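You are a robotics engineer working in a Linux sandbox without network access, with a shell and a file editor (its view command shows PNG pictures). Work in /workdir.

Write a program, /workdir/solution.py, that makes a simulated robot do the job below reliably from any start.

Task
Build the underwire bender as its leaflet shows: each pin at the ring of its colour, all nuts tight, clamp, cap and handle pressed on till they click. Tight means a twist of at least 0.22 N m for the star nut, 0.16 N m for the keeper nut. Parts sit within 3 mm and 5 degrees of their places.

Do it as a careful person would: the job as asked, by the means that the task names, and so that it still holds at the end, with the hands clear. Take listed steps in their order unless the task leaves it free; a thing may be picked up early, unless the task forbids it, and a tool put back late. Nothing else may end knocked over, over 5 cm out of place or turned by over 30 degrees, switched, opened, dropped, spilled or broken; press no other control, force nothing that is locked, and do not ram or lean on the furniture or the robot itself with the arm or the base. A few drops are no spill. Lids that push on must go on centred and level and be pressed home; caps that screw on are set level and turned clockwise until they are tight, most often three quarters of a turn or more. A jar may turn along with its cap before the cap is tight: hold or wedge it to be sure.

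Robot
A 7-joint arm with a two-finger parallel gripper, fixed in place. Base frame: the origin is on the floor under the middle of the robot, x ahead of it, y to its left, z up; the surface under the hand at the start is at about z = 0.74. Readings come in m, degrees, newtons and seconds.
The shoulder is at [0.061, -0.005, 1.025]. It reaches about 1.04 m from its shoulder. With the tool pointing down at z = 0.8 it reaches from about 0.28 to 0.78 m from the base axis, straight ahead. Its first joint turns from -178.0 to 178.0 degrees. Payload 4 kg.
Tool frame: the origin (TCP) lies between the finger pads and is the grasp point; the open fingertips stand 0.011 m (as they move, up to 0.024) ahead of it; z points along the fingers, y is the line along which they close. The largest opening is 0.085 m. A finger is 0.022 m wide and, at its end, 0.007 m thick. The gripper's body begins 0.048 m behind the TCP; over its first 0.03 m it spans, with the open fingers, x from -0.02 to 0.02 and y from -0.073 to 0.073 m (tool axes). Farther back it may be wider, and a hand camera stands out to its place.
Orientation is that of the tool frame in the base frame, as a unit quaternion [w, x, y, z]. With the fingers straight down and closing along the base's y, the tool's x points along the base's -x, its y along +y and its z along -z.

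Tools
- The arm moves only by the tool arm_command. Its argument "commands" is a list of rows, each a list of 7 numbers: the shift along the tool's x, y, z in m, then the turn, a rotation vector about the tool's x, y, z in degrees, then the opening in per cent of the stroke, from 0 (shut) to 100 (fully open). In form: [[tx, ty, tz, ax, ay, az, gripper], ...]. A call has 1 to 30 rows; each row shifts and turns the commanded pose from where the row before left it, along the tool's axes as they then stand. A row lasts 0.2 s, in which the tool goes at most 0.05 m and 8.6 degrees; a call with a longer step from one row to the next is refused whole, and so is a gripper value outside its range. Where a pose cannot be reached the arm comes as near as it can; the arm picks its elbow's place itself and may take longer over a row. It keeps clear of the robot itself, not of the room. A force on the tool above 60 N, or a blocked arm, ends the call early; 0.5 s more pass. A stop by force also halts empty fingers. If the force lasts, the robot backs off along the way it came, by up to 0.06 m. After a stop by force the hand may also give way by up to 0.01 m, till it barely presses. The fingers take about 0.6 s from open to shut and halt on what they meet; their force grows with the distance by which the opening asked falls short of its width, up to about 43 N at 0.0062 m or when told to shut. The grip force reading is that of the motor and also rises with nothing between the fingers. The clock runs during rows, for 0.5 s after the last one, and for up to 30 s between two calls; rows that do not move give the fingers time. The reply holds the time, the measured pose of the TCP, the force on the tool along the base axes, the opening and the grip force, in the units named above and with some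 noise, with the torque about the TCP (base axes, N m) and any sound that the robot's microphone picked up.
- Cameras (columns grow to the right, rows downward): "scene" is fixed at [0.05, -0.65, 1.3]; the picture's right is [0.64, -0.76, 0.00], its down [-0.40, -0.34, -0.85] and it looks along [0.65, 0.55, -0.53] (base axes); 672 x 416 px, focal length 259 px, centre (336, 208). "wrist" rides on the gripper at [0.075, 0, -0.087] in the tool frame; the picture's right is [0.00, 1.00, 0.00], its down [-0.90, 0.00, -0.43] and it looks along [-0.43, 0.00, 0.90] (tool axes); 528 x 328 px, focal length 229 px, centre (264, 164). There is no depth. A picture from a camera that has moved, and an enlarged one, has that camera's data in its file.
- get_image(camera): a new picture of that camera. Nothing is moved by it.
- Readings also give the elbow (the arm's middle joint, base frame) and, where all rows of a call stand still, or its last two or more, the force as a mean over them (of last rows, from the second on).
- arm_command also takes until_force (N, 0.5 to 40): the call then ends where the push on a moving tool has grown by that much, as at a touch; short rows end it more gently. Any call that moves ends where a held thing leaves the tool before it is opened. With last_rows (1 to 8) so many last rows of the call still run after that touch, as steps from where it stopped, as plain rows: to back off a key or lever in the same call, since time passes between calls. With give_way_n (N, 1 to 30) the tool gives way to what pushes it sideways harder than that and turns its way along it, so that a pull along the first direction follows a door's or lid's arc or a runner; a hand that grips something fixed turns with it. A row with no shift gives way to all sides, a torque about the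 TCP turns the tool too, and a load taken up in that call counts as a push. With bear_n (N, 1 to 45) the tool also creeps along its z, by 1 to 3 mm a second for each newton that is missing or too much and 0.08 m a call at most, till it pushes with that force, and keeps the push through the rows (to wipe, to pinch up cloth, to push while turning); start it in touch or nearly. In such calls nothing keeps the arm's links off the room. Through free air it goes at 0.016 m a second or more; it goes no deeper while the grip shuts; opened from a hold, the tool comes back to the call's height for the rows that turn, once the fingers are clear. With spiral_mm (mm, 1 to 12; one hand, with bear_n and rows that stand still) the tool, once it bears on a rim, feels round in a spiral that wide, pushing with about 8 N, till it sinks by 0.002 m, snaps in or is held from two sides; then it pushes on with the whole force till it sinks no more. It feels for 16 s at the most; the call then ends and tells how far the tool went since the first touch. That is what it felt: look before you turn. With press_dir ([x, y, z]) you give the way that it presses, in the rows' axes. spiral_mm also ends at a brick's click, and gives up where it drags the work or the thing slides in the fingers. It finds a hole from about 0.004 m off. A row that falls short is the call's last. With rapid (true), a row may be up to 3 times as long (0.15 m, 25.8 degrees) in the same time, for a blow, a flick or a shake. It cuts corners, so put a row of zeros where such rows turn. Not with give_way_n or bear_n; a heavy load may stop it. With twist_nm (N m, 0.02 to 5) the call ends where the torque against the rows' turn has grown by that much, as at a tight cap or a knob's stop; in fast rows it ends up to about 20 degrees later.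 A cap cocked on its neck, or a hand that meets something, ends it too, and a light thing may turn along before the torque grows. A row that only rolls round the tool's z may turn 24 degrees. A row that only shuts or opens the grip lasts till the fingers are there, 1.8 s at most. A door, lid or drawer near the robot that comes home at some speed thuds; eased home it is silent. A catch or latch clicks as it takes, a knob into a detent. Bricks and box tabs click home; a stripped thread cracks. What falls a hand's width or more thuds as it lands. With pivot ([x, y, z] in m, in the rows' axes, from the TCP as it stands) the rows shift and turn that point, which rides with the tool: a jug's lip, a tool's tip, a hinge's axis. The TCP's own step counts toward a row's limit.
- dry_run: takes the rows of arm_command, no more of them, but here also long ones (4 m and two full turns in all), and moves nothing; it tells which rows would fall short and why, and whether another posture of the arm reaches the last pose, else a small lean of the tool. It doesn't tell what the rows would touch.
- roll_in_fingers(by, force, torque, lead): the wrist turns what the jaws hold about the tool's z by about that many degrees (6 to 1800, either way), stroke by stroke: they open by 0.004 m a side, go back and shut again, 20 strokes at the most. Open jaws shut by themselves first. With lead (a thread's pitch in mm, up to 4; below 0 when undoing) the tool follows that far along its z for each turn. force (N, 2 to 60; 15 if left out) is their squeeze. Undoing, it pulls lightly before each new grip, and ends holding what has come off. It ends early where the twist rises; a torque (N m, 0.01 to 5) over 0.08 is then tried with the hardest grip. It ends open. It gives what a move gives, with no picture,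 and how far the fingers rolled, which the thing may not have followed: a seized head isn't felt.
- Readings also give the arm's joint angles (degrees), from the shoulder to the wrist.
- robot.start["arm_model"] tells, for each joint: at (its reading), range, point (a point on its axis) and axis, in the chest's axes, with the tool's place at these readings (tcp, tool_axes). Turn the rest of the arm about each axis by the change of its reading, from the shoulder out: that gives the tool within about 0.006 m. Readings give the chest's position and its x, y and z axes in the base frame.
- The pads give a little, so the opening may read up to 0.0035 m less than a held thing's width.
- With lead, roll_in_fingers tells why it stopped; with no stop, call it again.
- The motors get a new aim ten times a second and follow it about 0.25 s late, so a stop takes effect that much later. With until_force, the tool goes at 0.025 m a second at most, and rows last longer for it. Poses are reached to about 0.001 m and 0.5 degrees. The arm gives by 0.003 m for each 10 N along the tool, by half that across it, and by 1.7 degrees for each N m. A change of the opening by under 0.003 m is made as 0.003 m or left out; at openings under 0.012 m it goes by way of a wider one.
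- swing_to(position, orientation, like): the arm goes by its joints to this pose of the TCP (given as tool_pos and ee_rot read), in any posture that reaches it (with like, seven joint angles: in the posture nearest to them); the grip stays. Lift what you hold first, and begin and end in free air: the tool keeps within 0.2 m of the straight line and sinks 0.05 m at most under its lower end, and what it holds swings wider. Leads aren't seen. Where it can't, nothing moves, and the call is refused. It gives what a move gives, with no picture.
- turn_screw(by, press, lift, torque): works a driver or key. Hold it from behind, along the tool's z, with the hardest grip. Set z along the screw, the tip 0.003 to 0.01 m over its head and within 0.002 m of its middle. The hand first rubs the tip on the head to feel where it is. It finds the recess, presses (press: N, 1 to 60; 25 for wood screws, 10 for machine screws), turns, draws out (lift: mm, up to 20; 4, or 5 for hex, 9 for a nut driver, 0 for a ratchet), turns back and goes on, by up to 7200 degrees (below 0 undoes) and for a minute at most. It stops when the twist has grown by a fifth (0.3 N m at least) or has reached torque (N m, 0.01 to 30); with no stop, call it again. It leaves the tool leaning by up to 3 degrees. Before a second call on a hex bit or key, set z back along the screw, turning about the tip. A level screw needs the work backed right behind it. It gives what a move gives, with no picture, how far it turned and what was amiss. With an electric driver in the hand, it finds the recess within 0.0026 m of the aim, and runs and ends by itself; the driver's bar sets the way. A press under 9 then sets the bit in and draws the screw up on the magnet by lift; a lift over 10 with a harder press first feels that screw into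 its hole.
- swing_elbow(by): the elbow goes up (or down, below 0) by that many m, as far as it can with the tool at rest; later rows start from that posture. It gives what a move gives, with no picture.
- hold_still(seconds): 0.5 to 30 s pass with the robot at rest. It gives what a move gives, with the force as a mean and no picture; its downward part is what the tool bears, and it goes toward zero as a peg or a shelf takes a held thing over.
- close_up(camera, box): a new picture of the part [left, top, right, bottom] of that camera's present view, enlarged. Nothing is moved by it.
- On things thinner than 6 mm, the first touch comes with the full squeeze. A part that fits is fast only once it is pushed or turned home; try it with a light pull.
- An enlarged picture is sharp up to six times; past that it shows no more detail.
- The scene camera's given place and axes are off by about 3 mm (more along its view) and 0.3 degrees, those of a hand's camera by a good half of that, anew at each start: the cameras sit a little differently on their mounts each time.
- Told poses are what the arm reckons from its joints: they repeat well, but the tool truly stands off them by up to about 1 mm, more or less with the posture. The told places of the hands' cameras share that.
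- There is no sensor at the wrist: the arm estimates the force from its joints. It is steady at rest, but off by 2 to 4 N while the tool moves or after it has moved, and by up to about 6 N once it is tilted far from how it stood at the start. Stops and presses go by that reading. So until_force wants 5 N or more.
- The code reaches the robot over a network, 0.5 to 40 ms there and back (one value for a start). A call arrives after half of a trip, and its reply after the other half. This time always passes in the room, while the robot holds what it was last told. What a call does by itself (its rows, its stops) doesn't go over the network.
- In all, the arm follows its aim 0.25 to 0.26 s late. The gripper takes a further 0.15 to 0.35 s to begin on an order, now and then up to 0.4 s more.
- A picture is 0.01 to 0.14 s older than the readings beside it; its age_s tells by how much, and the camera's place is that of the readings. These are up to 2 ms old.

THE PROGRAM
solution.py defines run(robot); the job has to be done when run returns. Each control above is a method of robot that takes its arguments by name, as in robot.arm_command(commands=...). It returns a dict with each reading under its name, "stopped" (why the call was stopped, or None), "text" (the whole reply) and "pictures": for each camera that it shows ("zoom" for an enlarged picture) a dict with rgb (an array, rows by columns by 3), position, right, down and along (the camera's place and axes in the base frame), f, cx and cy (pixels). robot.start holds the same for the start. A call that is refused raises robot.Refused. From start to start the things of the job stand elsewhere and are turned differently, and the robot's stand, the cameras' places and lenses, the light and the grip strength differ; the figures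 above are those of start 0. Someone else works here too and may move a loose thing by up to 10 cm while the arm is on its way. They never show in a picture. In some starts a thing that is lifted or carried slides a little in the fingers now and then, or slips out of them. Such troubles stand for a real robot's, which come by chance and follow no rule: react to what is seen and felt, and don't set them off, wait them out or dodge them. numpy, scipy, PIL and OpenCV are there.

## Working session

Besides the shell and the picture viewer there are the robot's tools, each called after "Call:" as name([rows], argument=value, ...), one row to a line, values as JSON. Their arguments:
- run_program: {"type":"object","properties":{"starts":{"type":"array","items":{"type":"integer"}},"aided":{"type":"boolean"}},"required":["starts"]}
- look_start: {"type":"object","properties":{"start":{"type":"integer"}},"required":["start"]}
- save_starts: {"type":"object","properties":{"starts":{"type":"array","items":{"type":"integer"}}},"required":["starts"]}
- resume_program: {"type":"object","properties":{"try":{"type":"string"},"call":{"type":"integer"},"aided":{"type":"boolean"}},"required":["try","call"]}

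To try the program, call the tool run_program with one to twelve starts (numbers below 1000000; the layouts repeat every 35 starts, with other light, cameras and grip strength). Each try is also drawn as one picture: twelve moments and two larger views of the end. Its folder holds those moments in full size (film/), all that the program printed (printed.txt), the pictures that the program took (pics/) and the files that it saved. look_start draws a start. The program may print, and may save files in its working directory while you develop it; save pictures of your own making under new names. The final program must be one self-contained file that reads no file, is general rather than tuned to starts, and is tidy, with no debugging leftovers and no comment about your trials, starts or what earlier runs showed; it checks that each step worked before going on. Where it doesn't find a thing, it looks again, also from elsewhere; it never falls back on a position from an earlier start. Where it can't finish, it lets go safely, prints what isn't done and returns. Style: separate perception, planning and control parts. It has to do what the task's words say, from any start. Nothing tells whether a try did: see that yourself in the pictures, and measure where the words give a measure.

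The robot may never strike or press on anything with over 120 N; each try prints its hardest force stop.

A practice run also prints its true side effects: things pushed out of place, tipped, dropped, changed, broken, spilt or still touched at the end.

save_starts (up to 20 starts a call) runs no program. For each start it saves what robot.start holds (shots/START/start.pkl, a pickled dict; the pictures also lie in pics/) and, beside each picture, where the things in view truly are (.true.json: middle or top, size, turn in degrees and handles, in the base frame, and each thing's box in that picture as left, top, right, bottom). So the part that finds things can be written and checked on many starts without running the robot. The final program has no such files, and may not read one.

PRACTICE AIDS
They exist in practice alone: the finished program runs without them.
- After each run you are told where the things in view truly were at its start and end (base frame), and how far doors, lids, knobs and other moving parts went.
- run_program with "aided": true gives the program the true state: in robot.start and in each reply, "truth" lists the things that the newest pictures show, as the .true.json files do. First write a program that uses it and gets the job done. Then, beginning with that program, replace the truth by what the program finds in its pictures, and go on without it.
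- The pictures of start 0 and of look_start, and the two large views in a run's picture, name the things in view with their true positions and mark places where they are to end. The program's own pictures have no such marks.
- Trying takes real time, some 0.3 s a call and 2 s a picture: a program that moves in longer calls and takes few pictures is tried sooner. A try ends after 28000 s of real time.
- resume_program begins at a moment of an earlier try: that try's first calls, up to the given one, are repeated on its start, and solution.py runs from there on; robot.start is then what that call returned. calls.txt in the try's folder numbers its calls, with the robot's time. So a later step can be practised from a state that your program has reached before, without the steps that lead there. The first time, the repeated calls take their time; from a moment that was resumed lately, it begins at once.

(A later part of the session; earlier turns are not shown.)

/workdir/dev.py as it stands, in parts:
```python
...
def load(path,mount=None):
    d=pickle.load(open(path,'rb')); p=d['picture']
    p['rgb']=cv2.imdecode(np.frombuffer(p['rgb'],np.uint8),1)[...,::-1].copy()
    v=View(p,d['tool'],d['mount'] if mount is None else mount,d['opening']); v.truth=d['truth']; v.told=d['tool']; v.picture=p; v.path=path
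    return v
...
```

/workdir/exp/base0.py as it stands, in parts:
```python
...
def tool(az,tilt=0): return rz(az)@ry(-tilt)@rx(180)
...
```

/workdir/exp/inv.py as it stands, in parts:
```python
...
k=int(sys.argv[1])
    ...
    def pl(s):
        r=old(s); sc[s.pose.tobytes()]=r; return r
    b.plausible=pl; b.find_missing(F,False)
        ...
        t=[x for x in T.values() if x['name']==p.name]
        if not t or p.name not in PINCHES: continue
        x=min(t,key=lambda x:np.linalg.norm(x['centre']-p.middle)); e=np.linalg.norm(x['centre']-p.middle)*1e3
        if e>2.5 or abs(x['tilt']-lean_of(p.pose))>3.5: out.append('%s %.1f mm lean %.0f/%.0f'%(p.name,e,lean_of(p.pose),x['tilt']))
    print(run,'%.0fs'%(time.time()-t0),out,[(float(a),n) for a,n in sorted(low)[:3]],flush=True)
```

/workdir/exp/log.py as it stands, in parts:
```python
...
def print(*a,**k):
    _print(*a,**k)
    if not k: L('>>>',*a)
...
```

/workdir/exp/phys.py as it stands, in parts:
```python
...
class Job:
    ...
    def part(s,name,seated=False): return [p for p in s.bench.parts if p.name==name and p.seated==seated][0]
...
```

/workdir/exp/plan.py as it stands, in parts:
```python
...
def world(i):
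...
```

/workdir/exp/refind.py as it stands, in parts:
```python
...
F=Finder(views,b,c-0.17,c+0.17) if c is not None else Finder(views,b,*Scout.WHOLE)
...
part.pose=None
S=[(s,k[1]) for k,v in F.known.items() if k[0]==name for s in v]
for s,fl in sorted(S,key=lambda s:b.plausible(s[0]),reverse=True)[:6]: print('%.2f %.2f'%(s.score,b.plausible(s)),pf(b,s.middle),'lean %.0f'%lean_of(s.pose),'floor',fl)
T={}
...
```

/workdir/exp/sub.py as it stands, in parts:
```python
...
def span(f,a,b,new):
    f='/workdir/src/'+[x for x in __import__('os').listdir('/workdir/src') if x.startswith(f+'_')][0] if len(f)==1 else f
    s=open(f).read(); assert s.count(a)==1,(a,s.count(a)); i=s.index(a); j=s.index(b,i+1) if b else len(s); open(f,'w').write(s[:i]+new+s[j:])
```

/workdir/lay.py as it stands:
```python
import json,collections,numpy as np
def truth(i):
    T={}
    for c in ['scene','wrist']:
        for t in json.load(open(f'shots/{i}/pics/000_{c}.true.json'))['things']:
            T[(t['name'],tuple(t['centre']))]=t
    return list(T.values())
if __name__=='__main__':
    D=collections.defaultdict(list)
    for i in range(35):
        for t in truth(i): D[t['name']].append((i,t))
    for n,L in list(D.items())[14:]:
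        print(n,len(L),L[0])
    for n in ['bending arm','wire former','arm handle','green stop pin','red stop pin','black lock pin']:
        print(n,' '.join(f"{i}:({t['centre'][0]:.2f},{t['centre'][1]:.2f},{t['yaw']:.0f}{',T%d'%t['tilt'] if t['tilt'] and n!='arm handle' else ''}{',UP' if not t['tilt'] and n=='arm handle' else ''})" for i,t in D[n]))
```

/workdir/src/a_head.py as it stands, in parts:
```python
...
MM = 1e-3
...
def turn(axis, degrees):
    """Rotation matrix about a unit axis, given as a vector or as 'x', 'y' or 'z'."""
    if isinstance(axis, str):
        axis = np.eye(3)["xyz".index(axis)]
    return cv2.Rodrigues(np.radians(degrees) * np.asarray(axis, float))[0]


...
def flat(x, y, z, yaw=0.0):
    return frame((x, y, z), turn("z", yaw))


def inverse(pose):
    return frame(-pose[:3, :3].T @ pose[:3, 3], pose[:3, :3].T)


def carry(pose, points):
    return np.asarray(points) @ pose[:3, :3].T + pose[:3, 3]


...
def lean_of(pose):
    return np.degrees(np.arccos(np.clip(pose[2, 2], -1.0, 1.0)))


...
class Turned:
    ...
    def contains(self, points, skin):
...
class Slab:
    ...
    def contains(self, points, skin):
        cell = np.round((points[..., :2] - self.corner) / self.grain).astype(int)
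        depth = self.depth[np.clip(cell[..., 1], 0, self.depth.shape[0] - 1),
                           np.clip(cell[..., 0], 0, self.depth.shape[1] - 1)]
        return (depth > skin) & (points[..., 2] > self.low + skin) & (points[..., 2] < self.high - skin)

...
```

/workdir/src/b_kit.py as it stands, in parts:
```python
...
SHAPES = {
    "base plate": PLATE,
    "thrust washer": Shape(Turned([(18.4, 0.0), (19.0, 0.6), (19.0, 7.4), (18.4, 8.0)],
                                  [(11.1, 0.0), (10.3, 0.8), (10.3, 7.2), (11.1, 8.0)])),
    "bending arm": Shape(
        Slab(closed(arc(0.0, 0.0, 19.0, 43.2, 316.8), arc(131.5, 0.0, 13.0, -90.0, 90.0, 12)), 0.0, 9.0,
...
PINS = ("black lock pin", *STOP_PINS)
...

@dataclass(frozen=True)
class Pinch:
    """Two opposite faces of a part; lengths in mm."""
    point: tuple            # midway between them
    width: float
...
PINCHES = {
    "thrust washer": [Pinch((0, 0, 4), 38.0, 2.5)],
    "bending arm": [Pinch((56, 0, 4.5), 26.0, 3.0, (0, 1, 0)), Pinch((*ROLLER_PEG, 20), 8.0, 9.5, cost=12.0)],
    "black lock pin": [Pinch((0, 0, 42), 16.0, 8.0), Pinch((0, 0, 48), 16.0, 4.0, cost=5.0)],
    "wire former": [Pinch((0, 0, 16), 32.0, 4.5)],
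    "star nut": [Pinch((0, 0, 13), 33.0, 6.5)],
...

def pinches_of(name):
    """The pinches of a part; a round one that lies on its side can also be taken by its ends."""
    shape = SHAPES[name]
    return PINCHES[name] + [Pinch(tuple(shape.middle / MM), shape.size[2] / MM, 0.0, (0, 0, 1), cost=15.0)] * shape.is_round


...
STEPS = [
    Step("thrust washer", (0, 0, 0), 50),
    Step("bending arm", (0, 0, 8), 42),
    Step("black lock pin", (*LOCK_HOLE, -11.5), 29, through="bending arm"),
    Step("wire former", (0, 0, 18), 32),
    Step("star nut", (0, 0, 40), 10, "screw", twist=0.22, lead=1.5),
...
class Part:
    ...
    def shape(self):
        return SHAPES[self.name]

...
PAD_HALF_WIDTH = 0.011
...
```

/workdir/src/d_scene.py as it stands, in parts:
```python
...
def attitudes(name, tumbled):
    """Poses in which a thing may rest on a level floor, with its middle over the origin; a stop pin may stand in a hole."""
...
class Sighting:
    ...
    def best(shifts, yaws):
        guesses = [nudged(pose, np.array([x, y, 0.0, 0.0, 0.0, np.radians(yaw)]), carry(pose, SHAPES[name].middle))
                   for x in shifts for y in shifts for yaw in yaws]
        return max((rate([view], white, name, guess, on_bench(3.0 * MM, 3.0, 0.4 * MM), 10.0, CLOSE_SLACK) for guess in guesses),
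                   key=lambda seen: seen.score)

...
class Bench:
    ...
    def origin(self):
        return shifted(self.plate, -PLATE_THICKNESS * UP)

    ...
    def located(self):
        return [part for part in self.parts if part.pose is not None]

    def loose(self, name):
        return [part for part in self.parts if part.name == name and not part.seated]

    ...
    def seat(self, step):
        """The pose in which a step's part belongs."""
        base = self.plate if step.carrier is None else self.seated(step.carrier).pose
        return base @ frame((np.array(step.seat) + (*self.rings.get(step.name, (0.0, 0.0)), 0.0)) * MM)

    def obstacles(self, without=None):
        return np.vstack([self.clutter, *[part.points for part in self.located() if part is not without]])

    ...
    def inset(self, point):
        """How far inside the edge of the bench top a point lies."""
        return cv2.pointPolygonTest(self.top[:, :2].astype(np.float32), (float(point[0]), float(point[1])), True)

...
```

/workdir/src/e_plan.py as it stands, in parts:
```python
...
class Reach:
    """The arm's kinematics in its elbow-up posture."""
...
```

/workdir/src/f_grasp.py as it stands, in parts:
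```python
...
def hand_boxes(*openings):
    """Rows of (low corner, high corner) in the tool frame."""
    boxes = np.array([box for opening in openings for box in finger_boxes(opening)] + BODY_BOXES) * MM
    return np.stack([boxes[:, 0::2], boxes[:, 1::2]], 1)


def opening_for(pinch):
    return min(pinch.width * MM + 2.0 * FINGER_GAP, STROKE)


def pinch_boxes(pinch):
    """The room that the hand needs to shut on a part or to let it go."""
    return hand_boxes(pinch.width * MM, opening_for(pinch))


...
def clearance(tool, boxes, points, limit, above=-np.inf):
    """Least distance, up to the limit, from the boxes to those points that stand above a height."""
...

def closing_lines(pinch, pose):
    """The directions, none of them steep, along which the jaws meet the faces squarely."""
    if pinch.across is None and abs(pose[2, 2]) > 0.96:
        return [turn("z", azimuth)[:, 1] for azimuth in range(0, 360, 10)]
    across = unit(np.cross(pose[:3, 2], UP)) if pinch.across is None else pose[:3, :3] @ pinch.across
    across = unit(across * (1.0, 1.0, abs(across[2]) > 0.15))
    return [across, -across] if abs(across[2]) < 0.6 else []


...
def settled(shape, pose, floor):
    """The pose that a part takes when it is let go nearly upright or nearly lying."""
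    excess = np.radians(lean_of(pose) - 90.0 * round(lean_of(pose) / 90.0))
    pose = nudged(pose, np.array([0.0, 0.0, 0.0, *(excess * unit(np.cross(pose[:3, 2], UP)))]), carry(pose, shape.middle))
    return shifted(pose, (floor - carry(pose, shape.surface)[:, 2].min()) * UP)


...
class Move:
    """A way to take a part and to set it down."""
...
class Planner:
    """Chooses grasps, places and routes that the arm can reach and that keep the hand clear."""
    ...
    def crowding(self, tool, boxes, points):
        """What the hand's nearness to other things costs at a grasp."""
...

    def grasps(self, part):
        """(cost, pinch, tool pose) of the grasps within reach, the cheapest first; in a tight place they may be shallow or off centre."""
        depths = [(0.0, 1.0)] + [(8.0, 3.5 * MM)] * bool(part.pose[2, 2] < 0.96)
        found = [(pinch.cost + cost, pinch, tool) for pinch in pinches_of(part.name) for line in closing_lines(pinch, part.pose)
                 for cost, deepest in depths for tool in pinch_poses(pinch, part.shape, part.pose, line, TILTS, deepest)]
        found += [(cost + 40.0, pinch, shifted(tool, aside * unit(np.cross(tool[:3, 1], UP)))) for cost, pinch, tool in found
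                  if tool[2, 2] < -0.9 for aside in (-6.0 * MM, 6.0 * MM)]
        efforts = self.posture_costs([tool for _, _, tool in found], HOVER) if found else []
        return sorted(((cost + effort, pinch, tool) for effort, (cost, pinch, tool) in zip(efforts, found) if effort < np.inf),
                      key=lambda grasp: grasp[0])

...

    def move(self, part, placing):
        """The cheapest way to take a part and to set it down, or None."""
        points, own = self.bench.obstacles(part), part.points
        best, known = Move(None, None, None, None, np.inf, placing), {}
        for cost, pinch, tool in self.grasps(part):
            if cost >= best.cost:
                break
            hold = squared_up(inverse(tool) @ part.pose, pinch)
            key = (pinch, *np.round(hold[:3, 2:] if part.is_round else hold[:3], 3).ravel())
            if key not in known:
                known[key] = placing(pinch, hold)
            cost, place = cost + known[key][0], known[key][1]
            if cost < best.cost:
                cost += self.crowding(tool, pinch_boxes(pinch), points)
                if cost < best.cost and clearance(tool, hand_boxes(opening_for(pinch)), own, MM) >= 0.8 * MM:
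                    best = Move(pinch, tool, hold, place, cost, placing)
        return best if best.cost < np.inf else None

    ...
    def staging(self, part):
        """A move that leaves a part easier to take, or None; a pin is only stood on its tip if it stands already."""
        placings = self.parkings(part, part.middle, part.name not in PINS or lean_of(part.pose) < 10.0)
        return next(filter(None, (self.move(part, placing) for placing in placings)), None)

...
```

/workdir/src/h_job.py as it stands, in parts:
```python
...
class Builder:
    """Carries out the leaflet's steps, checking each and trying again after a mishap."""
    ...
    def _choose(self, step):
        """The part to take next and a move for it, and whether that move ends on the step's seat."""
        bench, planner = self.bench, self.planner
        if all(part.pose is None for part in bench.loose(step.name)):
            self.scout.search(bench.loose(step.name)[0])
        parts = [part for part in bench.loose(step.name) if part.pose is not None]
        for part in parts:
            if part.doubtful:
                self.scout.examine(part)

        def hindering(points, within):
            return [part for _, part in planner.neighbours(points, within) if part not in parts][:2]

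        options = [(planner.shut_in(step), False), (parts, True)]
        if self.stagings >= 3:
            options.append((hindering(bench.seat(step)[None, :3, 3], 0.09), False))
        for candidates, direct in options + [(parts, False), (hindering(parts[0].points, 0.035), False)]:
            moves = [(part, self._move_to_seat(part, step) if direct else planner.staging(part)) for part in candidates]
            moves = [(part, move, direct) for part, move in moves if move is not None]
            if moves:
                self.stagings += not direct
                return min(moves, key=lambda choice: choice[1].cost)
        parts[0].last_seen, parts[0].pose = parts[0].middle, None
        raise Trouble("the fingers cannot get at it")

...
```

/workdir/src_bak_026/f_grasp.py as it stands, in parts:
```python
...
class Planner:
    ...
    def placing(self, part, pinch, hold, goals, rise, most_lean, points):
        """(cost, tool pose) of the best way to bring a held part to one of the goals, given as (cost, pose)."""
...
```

```bash
cd /workdir && cat > exp/e1.py <<'EOF'
from exp.sub import *
sub('f','''    def grasps(self, part):
        """(cost, pinch, tool pose) of the grasps within reach, the cheapest first; in a tight place they may be shallow or off centre."""''','''    def grasps(self, part, off_centre=False):
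        """(cost, pinch, tool pose) of the grasps within reach, the cheapest first."""''')
sub('f','''                  if tool[2, 2] < -0.9 for aside''','''                  if off_centre and tool[2, 2] < -0.9 for aside''')
sub('f','def move(self, part, placing):','def move(self, part, placing, off_centre=False):')
sub('f','''        for cost, pinch, tool in self.grasps(part):
            if cost >= best.cost:''','''        for cost, pinch, tool in self.grasps(part, off_centre):
            if cost >= best.cost:''')
sub('f','(self.move(part, placing) for placing in placings)','(self.move(part, placing, off_centre=True) for placing in placings)')
EOF
python3 -m exp.e1; cat > exp/mc.py <<'EOF'
from exp.plan import *
rng=np.random.default_rng(int(sys.argv[1])); T0=time.time(); n=ok=0; fails=[]
while time.time()-T0<float(sys.argv[2]):
    i=int(rng.integers(35)); k=int(rng.integers(17)); step=STEPS[k]
    if not SHAPES[step.name].is_round: continue
    s=pickle.load(open(f'shots/{i}/start.pkl','rb')); reach=Reach(s); B=world(i); pl=Planner(reach,B)
    sc=A(); sc.bench=B; sc.planner=pl; b=Builder(None,sc)
    for st in STEPS[:k]:
        p=B.loose(st.name)[0]; p.pose=B.seat(st); p.seated=True
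    L=B.loose(step.name); p=L[0]
    if p.pose is None: continue
    for q in L[1:]: B.parts.remove(q)
    a=p.middle; z=B.seat(step)[:3,3]; p.pose=None; tree=cKDTree(B.obstacles())
    at=pf(B,a+(z-a)*rng.uniform(0,1.1))/1e3+rng.normal(size=3)*0.03
    onplate=(-0.135<at[0]<0.105 and -0.077<at[1]<0.089); rests=attitudes(step.name,True); 
    rest=rests[1] if rng.random()<0.6 else rests[0] if step.name not in PINS+('arm handle',) else rests[1]
    if abs(rest[2,2])>0.9 and len(rests)>2 and rng.random()<0.4: rest=rests[2]
    yaw=rng.uniform(0,360); d=turn('z',yaw+90)[:,0]; far=rng.uniform(0,0.25) if abs(rest[2,2])<0.5 else rng.uniform(0,0.03); pose=None; hit=False
    for r in np.arange(0,far+1e-6,0.002):
        q=at+r*d
        if onplate and not(-0.142<q[0]<0.112 and -0.084<q[1]<0.096): onplate=False; pose=None; continue
        P=B.origin@flat(q[0],q[1],0.016*onplate,yaw)@rest; W=carry(P,p.shape.surface); W=W[W[:,2]>W[:,2].min()+0.003]
        inside=any(o.shape.contains(carry(inverse(o.pose),W),0).any() for o in B.located())
        if inside or tree.query(W,distance_upper_bound=0.001)[0].min()<0.001:
            if pose is not None: hit=True; break
            continue
        pose=P
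    if pose is None or B.inset(pose[:3,3])<0.005: continue
    p.pose=pose; where=pf(B,p.middle); note=''; b.stagings=0; t0=time.time()
    for _ in range(7):
        try: q,m,direct=b._choose(step)
        except Trouble: note+=' FAIL'; break
        note+=' '+('' if q is p else '['+q.name+']')+('D' if direct else 'S')+'%.0f'%m.cost
        if direct: break
        q.pose=settled(q.shape,m.place@m.hold,B.z)
    else: note+=' LOOP'
    n+=1; good='FAIL' not in note and 'LOOP' not in note; ok+=good
    if not good: print(i,step.name,where,'lean %.0f'%lean_of(pose),'yaw %.0f'%yaw,'hit'*hit,note,'%.0fs'%(time.time()-t0),flush=True)
print(ok,'of',n)
EOF
export OMP_NUM_THREADS=1 OPENBLAS_NUM_THREADS=1; sed -i 's/^        for part in parts:$/        for part in parts:/' src/h_job.py; (timeout 570 python3 -m exp.mc 0 480 > /tmp/i0.txt 2>&1 & timeout 570 python3 -m exp.mc 1 480 > /tmp/i1.txt 2>&1; wait); cat /tmp/i0.txt /tmp/i1.txt | cut -c1-200
```

```text
3 keeper nut [158.5   8.1  -4.3] lean 90 yaw 241 hit  [green stop pin]S1 FAIL 12s
14 keeper nut [123.7 -40.8  -4.3] lean 90 yaw 162 hit  FAIL 9s
26 green stop pin [ 85.8 150.6  -8. ] lean 90 yaw 344 hit  FAIL 4s
23 green stop pin [271.6 245.7  -8. ] lean 90 yaw 350   FAIL 1s
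5 roller cap [41.1 23.1  8. ] lean 90 yaw 155 hit  FAIL 6s
30 guide roller [-103.8  -43.7    7. ] lean 0 yaw 226 hit  FAIL 6s
24 keeper nut [126.7  35.3  -4.3] lean 90 yaw 124 hit  FAIL 6s
8 green stop pin [-38.9  48.7   8. ] lean 90 yaw 329   FAIL 6s
22 guide roller [166.4 -36.   -4. ] lean 90 yaw 293 hit  FAIL 3s
9 bending roller [-60.4 -96.7  -4. ] lean 90 yaw 46 hit  FAIL 5s
25 wire clamp [-95.4 -29.2   8. ] lean 0 yaw 139   FAIL 5s
8 green stop pin [-16.7  29.5   8. ] lean 90 yaw 156 hit  FAIL 9s
2 keeper nut [-102.9  -40.5    9. ] lean 180 yaw 101 hit  FAIL 5s
25 guide roller [-155.7  -36.5   -4. ] lean 90 yaw 234 hit  FAIL 4s
15 red stop pin [ 74.3 145.6  -8. ] lean 90 yaw 31 hit  FAIL 4s
10 green stop pin [-34.   42.6   8. ] lean 90 yaw 63 hit  FAIL 4s
26 guide roller [155.8  32.8  -4. ] lean 90 yaw 257 hit  [green stop pin]S1 FAIL 6s
13 guide roller [-38.9 -21.3  12. ] lean 90 yaw 297 hit  FAIL 3s
12 bending roller [54.5 25.3  7. ] lean 0 yaw 165   FAIL 9s
33 keeper nut [124.  -25.2  -4.3] lean 90 yaw 78 hit  FAIL 4s
8 red stop pin [121.8  60.   -8. ] lean 90 yaw 97 hit  FAIL 3s
4 guide roller [-21.3 -97.1  -4. ] lean 90 yaw 47 hit  FAIL 7s
24 roller cap [-152.1   -2.1   -8. ] lean 90 yaw 237 hit  FAIL 4s
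16 guide roller [-103.7  -42.6   12. ] lean 90 yaw 210 hit  FAIL 5s
8 green stop pin [160.1  45.7  -8. ] lean 90 yaw 264 hit  FAIL 3s
101 of 126
13 wire clamp [-148.2  -87.6   -7. ] lean 90 yaw 353 hit  FAIL 7s
31 red stop pin [155.4  24.6  -8. ] lean 90 yaw 227 hit  [green stop pin]S0 FAIL 13s
33 red stop pin [62.6 30.7  8. ] lean 90 yaw 224 hit  FAIL 6s
0 green stop pin [101.5 144.   -8. ] lean 90 yaw 36 hit  FAIL 4s
27 green stop pin [ 7.4 29.   8. ] lean 90 yaw 150 hit  FAIL 4s
10 bending roller [-105.5  -47.7   12. ] lean 90 yaw 99 hit  FAIL 3s
16 black lock pin [138.7 -31.6  -8. ] lean 90 yaw 152 hit  FAIL 5s
25 green stop pin [155.3  36.2  -8. ] lean 90 yaw 226 hit  FAIL 5s
12 wire clamp [-92.6 -95.8  -7. ] lean 90 yaw 320 hit  FAIL 5s
23 bending roller [ 24.2 -26.8   7. ] lean 0 yaw 337 hit  FAIL 8s
14 wire clamp [-101.5  -46.4    9. ] lean 90 yaw 195 hit  FAIL 6s
16 green stop pin [100.1  24.5   8. ] lean 90 yaw 189 hit  FAIL 6s
34 keeper nut [ 58.5 -37.8   9. ] lean 180 yaw 296   FAIL 6s
23 guide roller [-99.4 -39.3  12. ] lean 90 yaw 124 hit  FAIL 3s
30 green stop pin [165.7 148.8  -8. ] lean 90 yaw 16 hit  FAIL 5s
17 black lock pin [147.6  16.4  -8. ] lean 90 yaw 311 hit  [green stop pin]S1 FAIL 10s
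28 arm handle [223.8 206.4  -3.1] lean 90 yaw 51   FAIL 2s
3 red stop pin [ 3.6 46.   8. ] lean 90 yaw 350   FAIL 6s
17 guide roller [-100.8  -42.7   12. ] lean 90 yaw 65 hit  FAIL 5s
23 black lock pin [128.9   2.9  -8. ] lean 90 yaw 114 hit  FAIL 4s
25 red stop pin [ 99.4 150.3  -8. ] lean 90 yaw 336 hit  FAIL 5s
16 red stop pin [130.6 -12.   -8. ] lean 90 yaw 174 hit  FAIL 8s
21 green stop pin [155.4  37.9  -8. ] lean 90 yaw 229 hit  FAIL 7s
1 green stop pin [121.9  37.7  -8. ] lean 90 yaw 95 hit  FAIL 3s
21 red stop pin [131.  -45.3  -8. ] lean 90 yaw 147 hit  FAIL 6s
30 black lock pin [125.4 -53.2  -8. ] lean 90 yaw 285   FAIL 3s
7 red stop pin [-113.5  147.9   -8. ] lean 90 yaw 21 hit  FAIL 1s
3 black lock pin [169.  -31.4  -8. ] lean 90 yaw 318 hit  FAIL 5s
5 wire clamp [-22.6  32.6   8. ] lean 0 yaw 154   FAIL 7s
9 guide roller [128.7 -16.6  -4. ] lean 90 yaw 2 hit  FAIL 7s
112 of 142
```

```bash
cd /workdir && cat > exp/e1.py <<'EOF'
from exp.sub import *
span('b','\n\ndef pinches_of','\n\n@dataclass(frozen=True)\nclass Step','')
sub('f','''def closing_lines''','''def pinches_of(part, makeshift):
    """A part's pinches. A round one on its side can also be taken by its ends or, as a makeshift, askew."""
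    shape, found = part.shape, list(PINCHES[part.name])
    if shape.is_round and abs(part.pose[2, 2]) < 0.6:
        found.append(Pinch(tuple(shape.middle / MM), shape.size[2] / MM, 0.0, (0, 0, 1), cost=15.0))
        for azimuth in range(0, 180, 15) if makeshift else []:
            across, aside, _ = turn("z", azimuth).T @ part.pose[:3, :3]
            offsets = shape.surface - shape.middle
            extent = offsets[np.abs(offsets @ aside) < PAD_HALF_WIDTH] @ across
            middle = shape.middle + (extent.min() + extent.max()) / 2.0 * across
            found.append(Pinch(tuple(middle / MM), np.ptp(extent) / MM, 0.0, tuple(across), cost=60.0))
    return found


def closing_lines''')
sub('f','for pinch in pinches_of(part.name) for line in closing_lines(pinch, part.pose)\n                 for cost','for pinch in pinches_of(part, makeshift)\n                 for line in closing_lines(pinch, part.pose) for cost')
sub('f','off_centre','makeshift',0)
sub('f','the cheapest first."""\n        depths','the cheapest first; makeshifts may be off centre."""\n        depths')
EOF
python3 -m exp.e1; sed -i 's/while time.time()-T0<float(sys.argv\[2\]):/while n<int(sys.argv[2]):/' exp/mc.py
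export OMP_NUM_THREADS=1 OPENBLAS_NUM_THREADS=1;  (timeout 570 python3 -m exp.mc 0 100 > /tmp/i0.txt 2>&1 & timeout 570 python3 -m exp.mc 1 100 > /tmp/i1.txt 2>&1; wait); cat /tmp/i0.txt /tmp/i1.txt | cut -c1-200
```

```text
3 keeper nut [158.5   8.1  -4.3] lean 90 yaw 241 hit  [green stop pin]S1 FAIL 64s
14 keeper nut [123.7 -40.8  -4.3] lean 90 yaw 162 hit  FAIL 44s
5 roller cap [41.1 23.1  8. ] lean 90 yaw 155 hit  FAIL 28s
30 guide roller [-103.8  -43.7    7. ] lean 0 yaw 226 hit  FAIL 6s
24 keeper nut [126.7  35.3  -4.3] lean 90 yaw 124 hit  FAIL 33s
31 red stop pin [155.4  24.6  -8. ] lean 90 yaw 227 hit  [green stop pin]S0 FAIL 49s
33 red stop pin [62.6 30.7  8. ] lean 90 yaw 224 hit  FAIL 25s
27 green stop pin [ 7.4 29.   8. ] lean 90 yaw 150 hit  FAIL 21s
25 green stop pin [155.3  36.2  -8. ] lean 90 yaw 226 hit  FAIL 22s
23 bending roller [ 24.2 -26.8   7. ] lean 0 yaw 337 hit  FAIL 8s
14 wire clamp [-101.5  -46.4    9. ] lean 90 yaw 195 hit  FAIL 28s
34 keeper nut [ 58.5 -37.8   9. ] lean 180 yaw 296   FAIL 7s
23 guide roller [-99.4 -39.3  12. ] lean 90 yaw 124 hit  FAIL 21s
```

```bash
cd /workdir && cat > exp/e1.py <<'EOF'
from exp.sub import *
span('f','''            if key not in known:
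''','        return best if best.cost','''            if cost + known.get(key, (0.0,))[0] >= best.cost:
                continue
            cost += self.crowding(tool, pinch_boxes(pinch), points)
            if cost < best.cost and clearance(tool, hand_boxes(opening_for(pinch)), own, MM) >= 0.8 * MM:
                known[key] = known.get(key) or placing(pinch, hold)
                if cost + known[key][0] < best.cost:
                    best = Move(pinch, tool, hold, known[key][1], cost + known[key][0], placing)
''')
EOF
python3 -m exp.e1
export OMP_NUM_THREADS=1 OPENBLAS_NUM_THREADS=1;  (timeout 570 python3 -m exp.mc 0 100 > /tmp/i0.txt 2>&1 & timeout 570 python3 -m exp.mc 1 100 > /tmp/i1.txt 2>&1; wait); cat /tmp/i0.txt /tmp/i1.txt | cut -c1-200
```

```text
3 keeper nut [158.5   8.1  -4.3] lean 90 yaw 241 hit  [green stop pin]S1 FAIL 26s
14 keeper nut [123.7 -40.8  -4.3] lean 90 yaw 162 hit  FAIL 14s
5 roller cap [41.1 23.1  8. ] lean 90 yaw 155 hit  FAIL 14s
30 guide roller [-103.8  -43.7    7. ] lean 0 yaw 226 hit  FAIL 6s
24 keeper nut [126.7  35.3  -4.3] lean 90 yaw 124 hit  FAIL 16s
25 wire clamp [-95.4 -29.2   8. ] lean 0 yaw 139   FAIL 6s
8 green stop pin [-16.7  29.5   8. ] lean 90 yaw 156 hit  FAIL 8s
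2 keeper nut [-102.9  -40.5    9. ] lean 180 yaw 101 hit  FAIL 16s
26 guide roller [155.8  32.8  -4. ] lean 90 yaw 257 hit  [green stop pin]S1 FAIL 25s
91 of 100
31 red stop pin [155.4  24.6  -8. ] lean 90 yaw 227 hit  [green stop pin]S0 FAIL 19s
33 red stop pin [62.6 30.7  8. ] lean 90 yaw 224 hit  FAIL 7s
27 green stop pin [ 7.4 29.   8. ] lean 90 yaw 150 hit  FAIL 8s
25 green stop pin [155.3  36.2  -8. ] lean 90 yaw 226 hit  FAIL 8s
23 bending roller [ 24.2 -26.8   7. ] lean 0 yaw 337 hit  FAIL 9s
14 wire clamp [-101.5  -46.4    9. ] lean 90 yaw 195 hit  FAIL 6s
34 keeper nut [ 58.5 -37.8   9. ] lean 180 yaw 296   FAIL 22s
23 guide roller [-99.4 -39.3  12. ] lean 90 yaw 124 hit  FAIL 8s
3 red stop pin [ 3.6 46.   8. ] lean 90 yaw 350   FAIL 7s
17 guide roller [-100.8  -42.7   12. ] lean 90 yaw 65 hit  FAIL 8s
16 red stop pin [130.6 -12.   -8. ] lean 90 yaw 174 hit  FAIL 9s
89 of 100
```

```bash
cd /workdir && python3 - <<'EOF'
s=open('exp/inv.py').read()
s=s.replace("sc[s.pose.tobytes()]=r;","sc.setdefault(s.pose.tobytes(),r);")
s=s.replace("if not t or p.name not in PINCHES: continue","if not t or p.name not in PINCHES or (p.name=='keeper nut' and len(t)<2): continue")
s=s.replace("[(float(a),n) for a,n in sorted(low)[:3]]","[(float(a),n) for a,n in sorted(low)[:2]]")
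open('exp/inv.py','w').write(s)
s=open('exp/refind.py').read()
s=s.replace("S=[(s,k[1]) for k,v in F.known.items() if k[0]==name for s in v]","S=[(s,0) for s in F.known[name]]").replace(",'floor',fl","").replace("[:6]","[:4]")
open('exp/refind.py','w').write(s)
EOF
export OMP_NUM_THREADS=1 OPENBLAS_NUM_THREADS=1 && (timeout 570 python3 -m exp.inv 0 > /tmp/i0.txt 2>&1 & timeout 570 python3 -m exp.inv 1 > /tmp/i1.txt 2>&1; wait); cat /tmp/i0.txt /tmp/i1.txt
```

```text
019_start0 23s [] [(0.01, 'green stop pin'), (0.49, 'roller cap')]
019_start4 22s [] [(0.01, 'green stop pin'), (0.45, 'keeper nut')]
020_start0 23s [] [(0.01, 'green stop pin'), (0.48, 'roller cap')]
020_start25 22s [] [(0.01, 'green stop pin'), (0.52, 'bending roller')]
025_start36 22s [] [(0.01, 'green stop pin'), (0.49, 'wire clamp')]
025_start38 22s [] [(0.01, 'green stop pin'), (0.47, 'roller cap')]
025_start42 23s ['black lock pin 10.0 mm lean 85/115'] [(0.01, 'green stop pin'), (0.5, 'black lock pin')]
025_start51 21s ['black lock pin 633.8 mm lean 0/3'] [(0.01, 'green stop pin'), (0.35, 'black lock pin')]
028_start60 21s ['wire former 2.6 mm lean 0/0', 'guide roller 2.6 mm lean 0/0'] [(0.45, 'green stop pin'), (0.51, 'bending roller')]
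028_start62 23s [] [(0.01, 'green stop pin'), (0.12, 'guide roller')]
028_start64 26s [] [(0.01, 'green stop pin'), (0.47, 'roller cap')]
028_start66 25s [] [(0.01, 'green stop pin'), (0.48, 'roller cap')]
019_start12 22s [] [(0.02, 'green stop pin'), (0.5, 'wire clamp')]
019_start7 23s ['black lock pin 8.0 mm lean 97/115'] [(0.01, 'green stop pin'), (0.49, 'black lock pin')]
020_start19 24s [] [(0.02, 'green stop pin'), (0.51, 'wire clamp')]
020_start7 23s [] [(0.01, 'green stop pin'), (0.51, 'keeper nut')]
025_start37 22s [] [(0.01, 'green stop pin'), (0.49, 'roller cap')]
025_start39 21s [] [(0.01, 'green stop pin'), (0.49, 'keeper nut')]
025_start47 21s [] [(0.01, 'green stop pin'), (0.15, 'guide roller')]
025_start54 23s [] [(0.01, 'green stop pin'), (0.48, 'wire clamp')]
028_start61 21s [] [(0.01, 'green stop pin'), (0.5, 'wire clamp')]
028_start63 22s [] [(0.01, 'green stop pin'), (0.51, 'wire clamp')]
028_start65 24s [] [(0.01, 'green stop pin'), (0.13, 'guide roller')]
028_start67 25s [] [(0.01, 'green stop pin'), (0.47, 'keeper nut')]
```

```bash
cd /workdir && export OMP_NUM_THREADS=1 OPENBLAS_NUM_THREADS=1; for s in 60 61 62 63 65 66 67; do ls runs/028_start$s | grep state_search | tr '\n' ' '; ls runs/028_start$s | grep "^v" | tail -1; done
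(python3 -m exp.refind 028_start64 30 5 bending_arm; python3 -m exp.refind 028_start64 17 5 thrust_washer;  python3 -m exp.refind 025_start38 47 5 wire_clamp) > /tmp/a.txt 2>&1 &
(for s in 60 62 63 66; do n=$(ls runs/028_start$s | grep state_search | tail -1 | cut -c13-15); python3 -m exp.refind 028_start$s $((10#$n)) 5 black_lock_pin; done) > /tmp/b.txt 2>&1; wait; cat /tmp/a.txt /tmp/b.txt
```

```text
state_search026.pkl v031_search.pkl
state_search018.pkl state_search029.pkl state_search045.pkl state_search069.pkl v074_search.pkl
state_search025.pkl v044_search.pkl
state_search017.pkl state_search028.pkl state_search039.pkl v044_search.pkl
state_search017.pkl state_search035.pkl v040_search.pkl
state_search017.pkl state_search032.pkl v037_search.pkl
state_search018.pkl state_search028.pkl state_search057.pkl v062_search.pkl
lost ['bending arm']
found (array([-208. ,  108.3,   17.9]), 29)
0.66 0.66 [-208.   108.3   17.9] lean 29
0.64 0.64 [-208.1   96.3   -3.4] lean 151
0.29 0.29 [-207.5  100.9   22.6] lean 0
0.27 0.27 [-206.1   99.8    5.7] lean 180
true  [(array([-208.1,  108.1,   18.4]), 29)]
21 s
lost ['thrust washer', 'star nut']
found (array([-172.3,  -47. ,   -1.9]), 37)
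0.56 0.56 [-172.3  -47.    -1.9] lean 37
0.56 0.56 [-172.3  -47.    -1.9] lean 37
0.29 0.29 [-173.9  -47.9  -11.7] lean 0
0.28 0.28 [-167.3  -47.8    4. ] lean 0
true  [(array([-172. ,  -46.9,   -1.6]), 37)]
22 s
lost ['wire clamp']
found (array([-373.4, -188.5,   -9.6]), 163)
0.49 0.49 [-373.4 -188.5   -9.6] lean 163
0.47 0.47 [-374.8 -188.9  -12.7] lean 62
0.43 0.43 [-372.3 -188.9   -8.1] lean 180
0.42 0.42 [-372.5 -190.5   -7.9] lean 0
true  [(array([-371.6, -189.2,   -6.2]), 88)]
6 s
lost ['black lock pin', 'guide roller']
found (array([128.1, -58.3,  -7.5]), 90)
0.54 0.54 [128.1 -58.3  -7.5] lean 90
0.54 0.54 [128.1 -58.3  -7.5] lean 90
0.48 0.48 [134.1 -30.3  -7.6] lean 88
0.48 0.48 [134.1 -30.3  -7.6] lean 88
true  [(array([129.3, -57.3,  -8.3]), 90)]
22 s
lost ['black lock pin']
found (array([260.1, -67. ,  -8. ]), 90)
0.57 0.57 [260.1 -67.   -8. ] lean 90
0.57 0.57 [260.1 -67.   -8. ] lean 90
0.34 0.34 [285.2 -81.3  -6.6] lean 93
0.34 0.34 [285.2 -81.3  -6.6] lean 93
true  [(array([260.1, -66.8,  -7.8]), 90)]
11 s
lost ['black lock pin']
found (array([  64.3, -134. ,   -8.6]), 89)
0.65 0.65 [  64.3 -134.    -8.6] lean 89
0.65 0.65 [  64.3 -134.    -8.6] lean 89
0.45 0.45 [  35.8 -129.4   -8.4] lean 89
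0.45 0.45 [  35.8 -129.4   -8.4] lean 89
true  [(array([  64.1, -134. ,   -7.4]), 90)]
14 s
lost ['black lock pin']
found (array([138.5, -67.6,  10.7]), 0)
0.57 0.57 [138.5 -67.6  10.7] lean 0
0.57 0.57 [138.5 -67.6  10.7] lean 0
0.36 0.36 [ 219.7 -200.2   -7.4] lean 88
0.32 0.32 [ 193.5 -200.4   -8. ] lean 90
true  [(array([138.7, -67.5,  11.7]), 0)]
11 s
```

```bash
cd /workdir && ls && wc -l src/*.py && cat build.py && cat exp/log.py && cat exp/chaos.py
```

```text
build.py
dev.py
exp
lay.py
lg
mont.py
pics
runs
shots
solution.py
src
src_bak_026
src_bak_028
src_old1
start0
v
   248 src/a_head.py
   204 src/b_kit.py
   301 src/c_vision.py
   370 src/d_scene.py
    67 src/e_plan.py
   356 src/f_grasp.py
   191 src/g_control.py
   433 src/h_job.py
  2170 total
import glob,sys
text=''.join(open(f).read() for f in sorted(glob.glob('/workdir/src/[a-z]_*.py')))
for extra in sys.argv[1:]: text+='\n\n'+open(extra).read()
open('/workdir/solution.py','w').write(text)
compile(text,'solution.py','exec'); print(len(text.splitlines()),'lines')
import pickle as _pickle, time as _time, functools as _ft, traceback as _tb, resource as _res
np.set_printoptions(precision=2, suppress=True, linewidth=200)
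_S=dict(count=0,tag='',time=0,truth=None,bench=None,calls=0)
_f=open('log.txt','a')
def L(*a): print('%6.1f c%d'%(_S['time'],_S['calls']),*a,file=_f,flush=True)
_print=print
def print(*a,**k):
    _print(*a,**k)
    if not k: L('>>>',*a)
def _pf(p):
    b=_S['bench']; return np.round(carry(inverse(b.plate),p)*1e3,1) if b else p
def _tr(name,near=None):
    t=_S['truth'] or []; t=t['things'] if isinstance(t,dict) else t
    t=[x for x in t if x['name']==name]
    if near is not None: t=sorted(t,key=lambda x:np.linalg.norm(x['centre']-near))[:1]
    return [(_pf(np.array(x['centre'])).tolist(),x['tilt'],x['yaw']) for x in t]
def wrap(cls,name,after=None,before=None):
    get=(lambda: globals()[name]) if cls is None else (lambda: getattr(cls,name)); old=get()
    def new(*a,**k):
        if before: before(*a,**k)
        r=old(*a,**k)
        if after: after(r,*a,**k)
        return r
    globals().__setitem__(name,new) if cls is None else setattr(cls,name,new)
def _called(r,arm,control,**k):
    _S['calls']+=1; _S['time']=r.get('time',_S['time']); arm.reply=r
    if r.get('pictures'): arm._picture=list(r['pictures'].values())[0]; _S['truth']=r.get('truth')
    odd={x:r[x] for x in r if x not in ('mean force','stopped','text','time','tool_pos','ee_rot','force','moment','grip_width','grasp_force','joint angles','elbow','truth','pictures','chest position','chest axes',"joints allow a turn about the tool's z of")}
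    st=r.get('stopped')
    if st and 'changed by as much' in st: st=None
    odd={x:v for x,v in odd.items() if v!='' and not x.startswith('stopped in') and control!='swing_elbow'}
    if odd or st or control in('swing_to',) or 'spiral_mm' in k: L('    !',control,'spiral'*('spiral_mm' in k),st or '',odd or '','j',np.round(arm.joints),'w %.1f'%(arm.width*1e3),'z %.1f'%(arm.pose[2,3]*1e3),'F',arm.force)
wrap(Arm,'call',_called)
def _looked(view,self,*a,**k):
    _S['count']+=1
    pic=dict(self._picture); pic['rgb']=cv2.imencode('.png',np.asarray(pic['rgb'])[...,::-1])[1].tobytes()
    b=_S['bench']
    _pickle.dump(dict(picture=pic,tool=self.pose,opening=self.width,mount=self.mount,truth=_S['truth'],time=_S['time'],extra=_S.get('extra'),parts=b and [(p.name,p.pose,p.seated) for p in b.parts]),open('v%03d_%s.pkl'%(_S['count'],_S['tag'].replace(' ','_')),'wb'))
    if _S['tag'] in('survey','search'): L('   view',_S['count'],np.round(self.joints))
wrap(Arm,'look',_looked)
def tag(t,extra=None): _S['tag']=t; _S['extra']=extra
def _state(name,b=None):
    B=_S['bench']; _pickle.dump(dict(parts=[(p.name,p.pose,p.seated,p.last_seen) for p in B.parts],white=B.white,top=B.top,rings=B.rings,clutter=B.clutter,mistakes=B.mistakes,mount=_S['arm'].mount,aim=_S['arm'].aim,opening=_S['arm'].opening,calls=_S['calls'],count=_S['count']),open(f'state_{name}.pkl','wb'))
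def _inv(self):
    out=[p.name+(' MISSING' if p.pose is None else ' %s lean %.0f'%(_pf(p.middle),lean_of(p.pose))) for p in self.bench.parts[1:] if not p.seated]
    L('  inventory','; '.join(out),'clutter',len(self.bench.clutter),'cpu %.0f'%_time.process_time(),'MB',_res.getrusage(0).ru_maxrss//1000)
wrap(Scout,'_find_plate',lambda r,s:L('plate',r[:3,3],round(yaw_of(r))),lambda s:tag('plate'))
def _sv(s): _S['bench']=s.bench; _S['arm']=s.arm; tag('survey')
wrap(Scout,'survey',lambda r,s:(_inv(s),L('  mount',(s.arm.mount-MOUNT)[:3,3]*1e3,'rings',[STOP_HOLES.index(h) for h in s.bench.rings.values()])),_sv)
wrap(Scout,'search',lambda r,s,p:L('  found',p.name,p.pose is not None and (_pf(p.middle),round(lean_of(p.pose))),'true',_tr(p.name),'lost',[x.name for x in s.bench.parts if x.pose is None]),lambda s,p:(tag('search'),L('  search',p.name,p.last_seen is not None and _pf(p.last_seen)),_state('search%03d'%_S['count'])))
_R=[]
_cf=Scout._confirm
def _confirm(s,p):
    try: _cf(s,p)
    finally: tag('search')
Scout._confirm=_confirm
wrap(None,'rate',lambda r,views,white,name,*a,**k:_R.append(r) if len(views)==1 and _S['tag'][:3] in('pre','pos') else None)
_ins=Scout.inspect
def _inspect(s,part):
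    tag('pre '+part.name,part.pose); _R.clear(); old=part.pose
    try: _ins(s,part)
    finally: L('  inspect',_S['count'],'%.2f/%d'%(max(r.score for r in _R),len(_R)),(max(_R,key=lambda r:r.score).pose-old)[:3,3]*1e3,'%.1f deg'%gap_between(max(_R,key=lambda r:r.score).pose,old)[1],'at',_pf(carry(old,part.shape.middle)),'true',_tr(part.name,carry(old,part.shape.middle)))
Scout.inspect=_inspect
wrap(Scout,'sight_hold',None,lambda s,p,h:tag('hand '+p.name,h))
wrap(None,'fit_hold',lambda r,v,sh,h:L('  hold',_S['count'],'%.2f'%r[1],(carry(r[0],sh.middle)-carry(h,sh.middle))*1e3,np.degrees(Rotation.from_matrix(r[0][:3,:3]@h[:3,:3].T).as_rotvec()),'w %.1f'%(v.opening*1e3)))
wrap(Scout,'sight_seat',lambda r,s,step,p,h:L('  seat',_S['count'],(r[1]-s.bench.seat(step))[:3,3]*1e3,'entry',(r[0]-r[1][:3,3])*1e3),lambda s,step,p,h:tag('wide '+p.name,h))
wrap(Scout,'find_on_peg',lambda r,s,p,step:L('  on peg',_S['count'],r,' '.join('%.2f'%x.score for x in _R),r and (inverse(s.bench.seat(step))@p.pose)[:3,3]*1e3,r and 'yaw %.1f'%yaw_of(inverse(s.bench.seat(step))@p.pose),'true',_tr(p.name,s.bench.seat(step)[:3,3])),lambda s,p,step:(tag('post '+p.name),_R.clear()))
wrap(Builder,'carry_out',None,lambda s,step:(L('STEP',STEPS.index(step),step.name),_state('step%02d'%STEPS.index(step))))
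wrap(Builder,'_choose',lambda r,s,step:L(' choose',r[0].name,_pf(r[0].middle),'direct' if r[2] else 'stage to %s lean %.0f'%(_pf(r[1].place[:3,3]),lean_of(r[1].place@r[1].hold)),'cost %.1f'%r[1].cost,np.round(tool_angles(r[1].pick)),np.round(tool_angles(r[1].place)),'pinch',r[1].pinch.width))
wrap(Builder,'_grasp',lambda r,s,p,m:L('  grasped w %.1f'%(s.arm.width*1e3),'j',np.round(s.arm.joints)))
wrap(Arm,'feel_down',lambda r,s,z,f:L('   down left %.1f'%(r*1e3),'touch' if s.stopped else '','F',s.force))
wrap(Builder,'_lower',lambda r,s,step,side:L('  lowered',r,(s.arm.pose-s.move.place)[:3,3]*1e3,'j',np.round(s.arm.joints)))
_pk=[0]
def _follow(r,s,*a,**k): _pk[0]=max(_pk[0],s.force[2])
wrap(Arm,'follow',_follow)
wrap(Arm,'push_till_click',lambda r,s,m:L('  pushed',r,'%.0f N'%_pk[0]),lambda s,m:_pk.__setitem__(0,0))
_tw=[]
wrap(Arm,'_twist_after',lambda r,s,d:_tw.append(r))
wrap(Arm,'wring',lambda r,s,a,b:L('  wring',r,'idle',np.array(_tw[:3]),np.array(_tw[3:])-np.mean(_tw[:3])),lambda s,a,b:_tw.clear())
wrap(Builder,'_tighten',lambda r,s,step:L('  tighten',r,(s.arm.pose-s.move.place)[:3,3]*1e3))
_run=run
def run(robot):
    try: _run(robot)
    except Exception: L(_tb.format_exc()[-900:]); _print("CRASH")
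    finally: L('END cpu %.0f'%_time.process_time(),'MB',_res.getrusage(0).ru_maxrss//1000)
_rng=np.random.default_rng(); _C=dict(armed=False,b=None,p=0.55,where=0)
_co=Builder.carry_out
def _carry_out(s,step):
    _C.update(armed=_rng.random()<_C['p'],b=s,where=_rng.random()<0.3)
    try: _co(s,step)
    except Trouble as e:
        L('#### STEP FAILED',step.name,e,_tr(step.name))
        try: s.free_hand(step)
        except Trouble: pass
        p=s.bench.loose(step.name); p=([x for x in p if x.pose is None]+p)[0]; p.pose,p.seated=s.bench.seat(step),True
        if STEPS.index(step)<4: raise
Builder.carry_out=_carry_out
_gl=Arm.glide
def _glide(arm,waypoints,rest=3):
    b=_C['b']
    if _C['armed'] and b.part is not None and arm.holding and (_C['where'] or len(waypoints)>1):
        _C['armed']=False
        rows=arm._rows(waypoints)[:28]; k=int(_rng.integers(0,max(len(rows)-2,1))); rows=rows[:k+3]
        cmds=[list(r) for r,_ in rows]
        for r in cmds[k:]: r[6]=min(100.0,100*(arm.width+0.008)/STROKE)
        arm.call('arm_command',commands=cmds); arm.aim=arm.pose; arm.grip(0.0)
        L('#### DROP',b.part.name,'at',_pf(arm.pose[:3,3]),'w %.1f'%(arm.width*1e3))
        raise Trouble('chaos')
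    return _gl(arm,waypoints,rest)
Arm.glide=_glide
```

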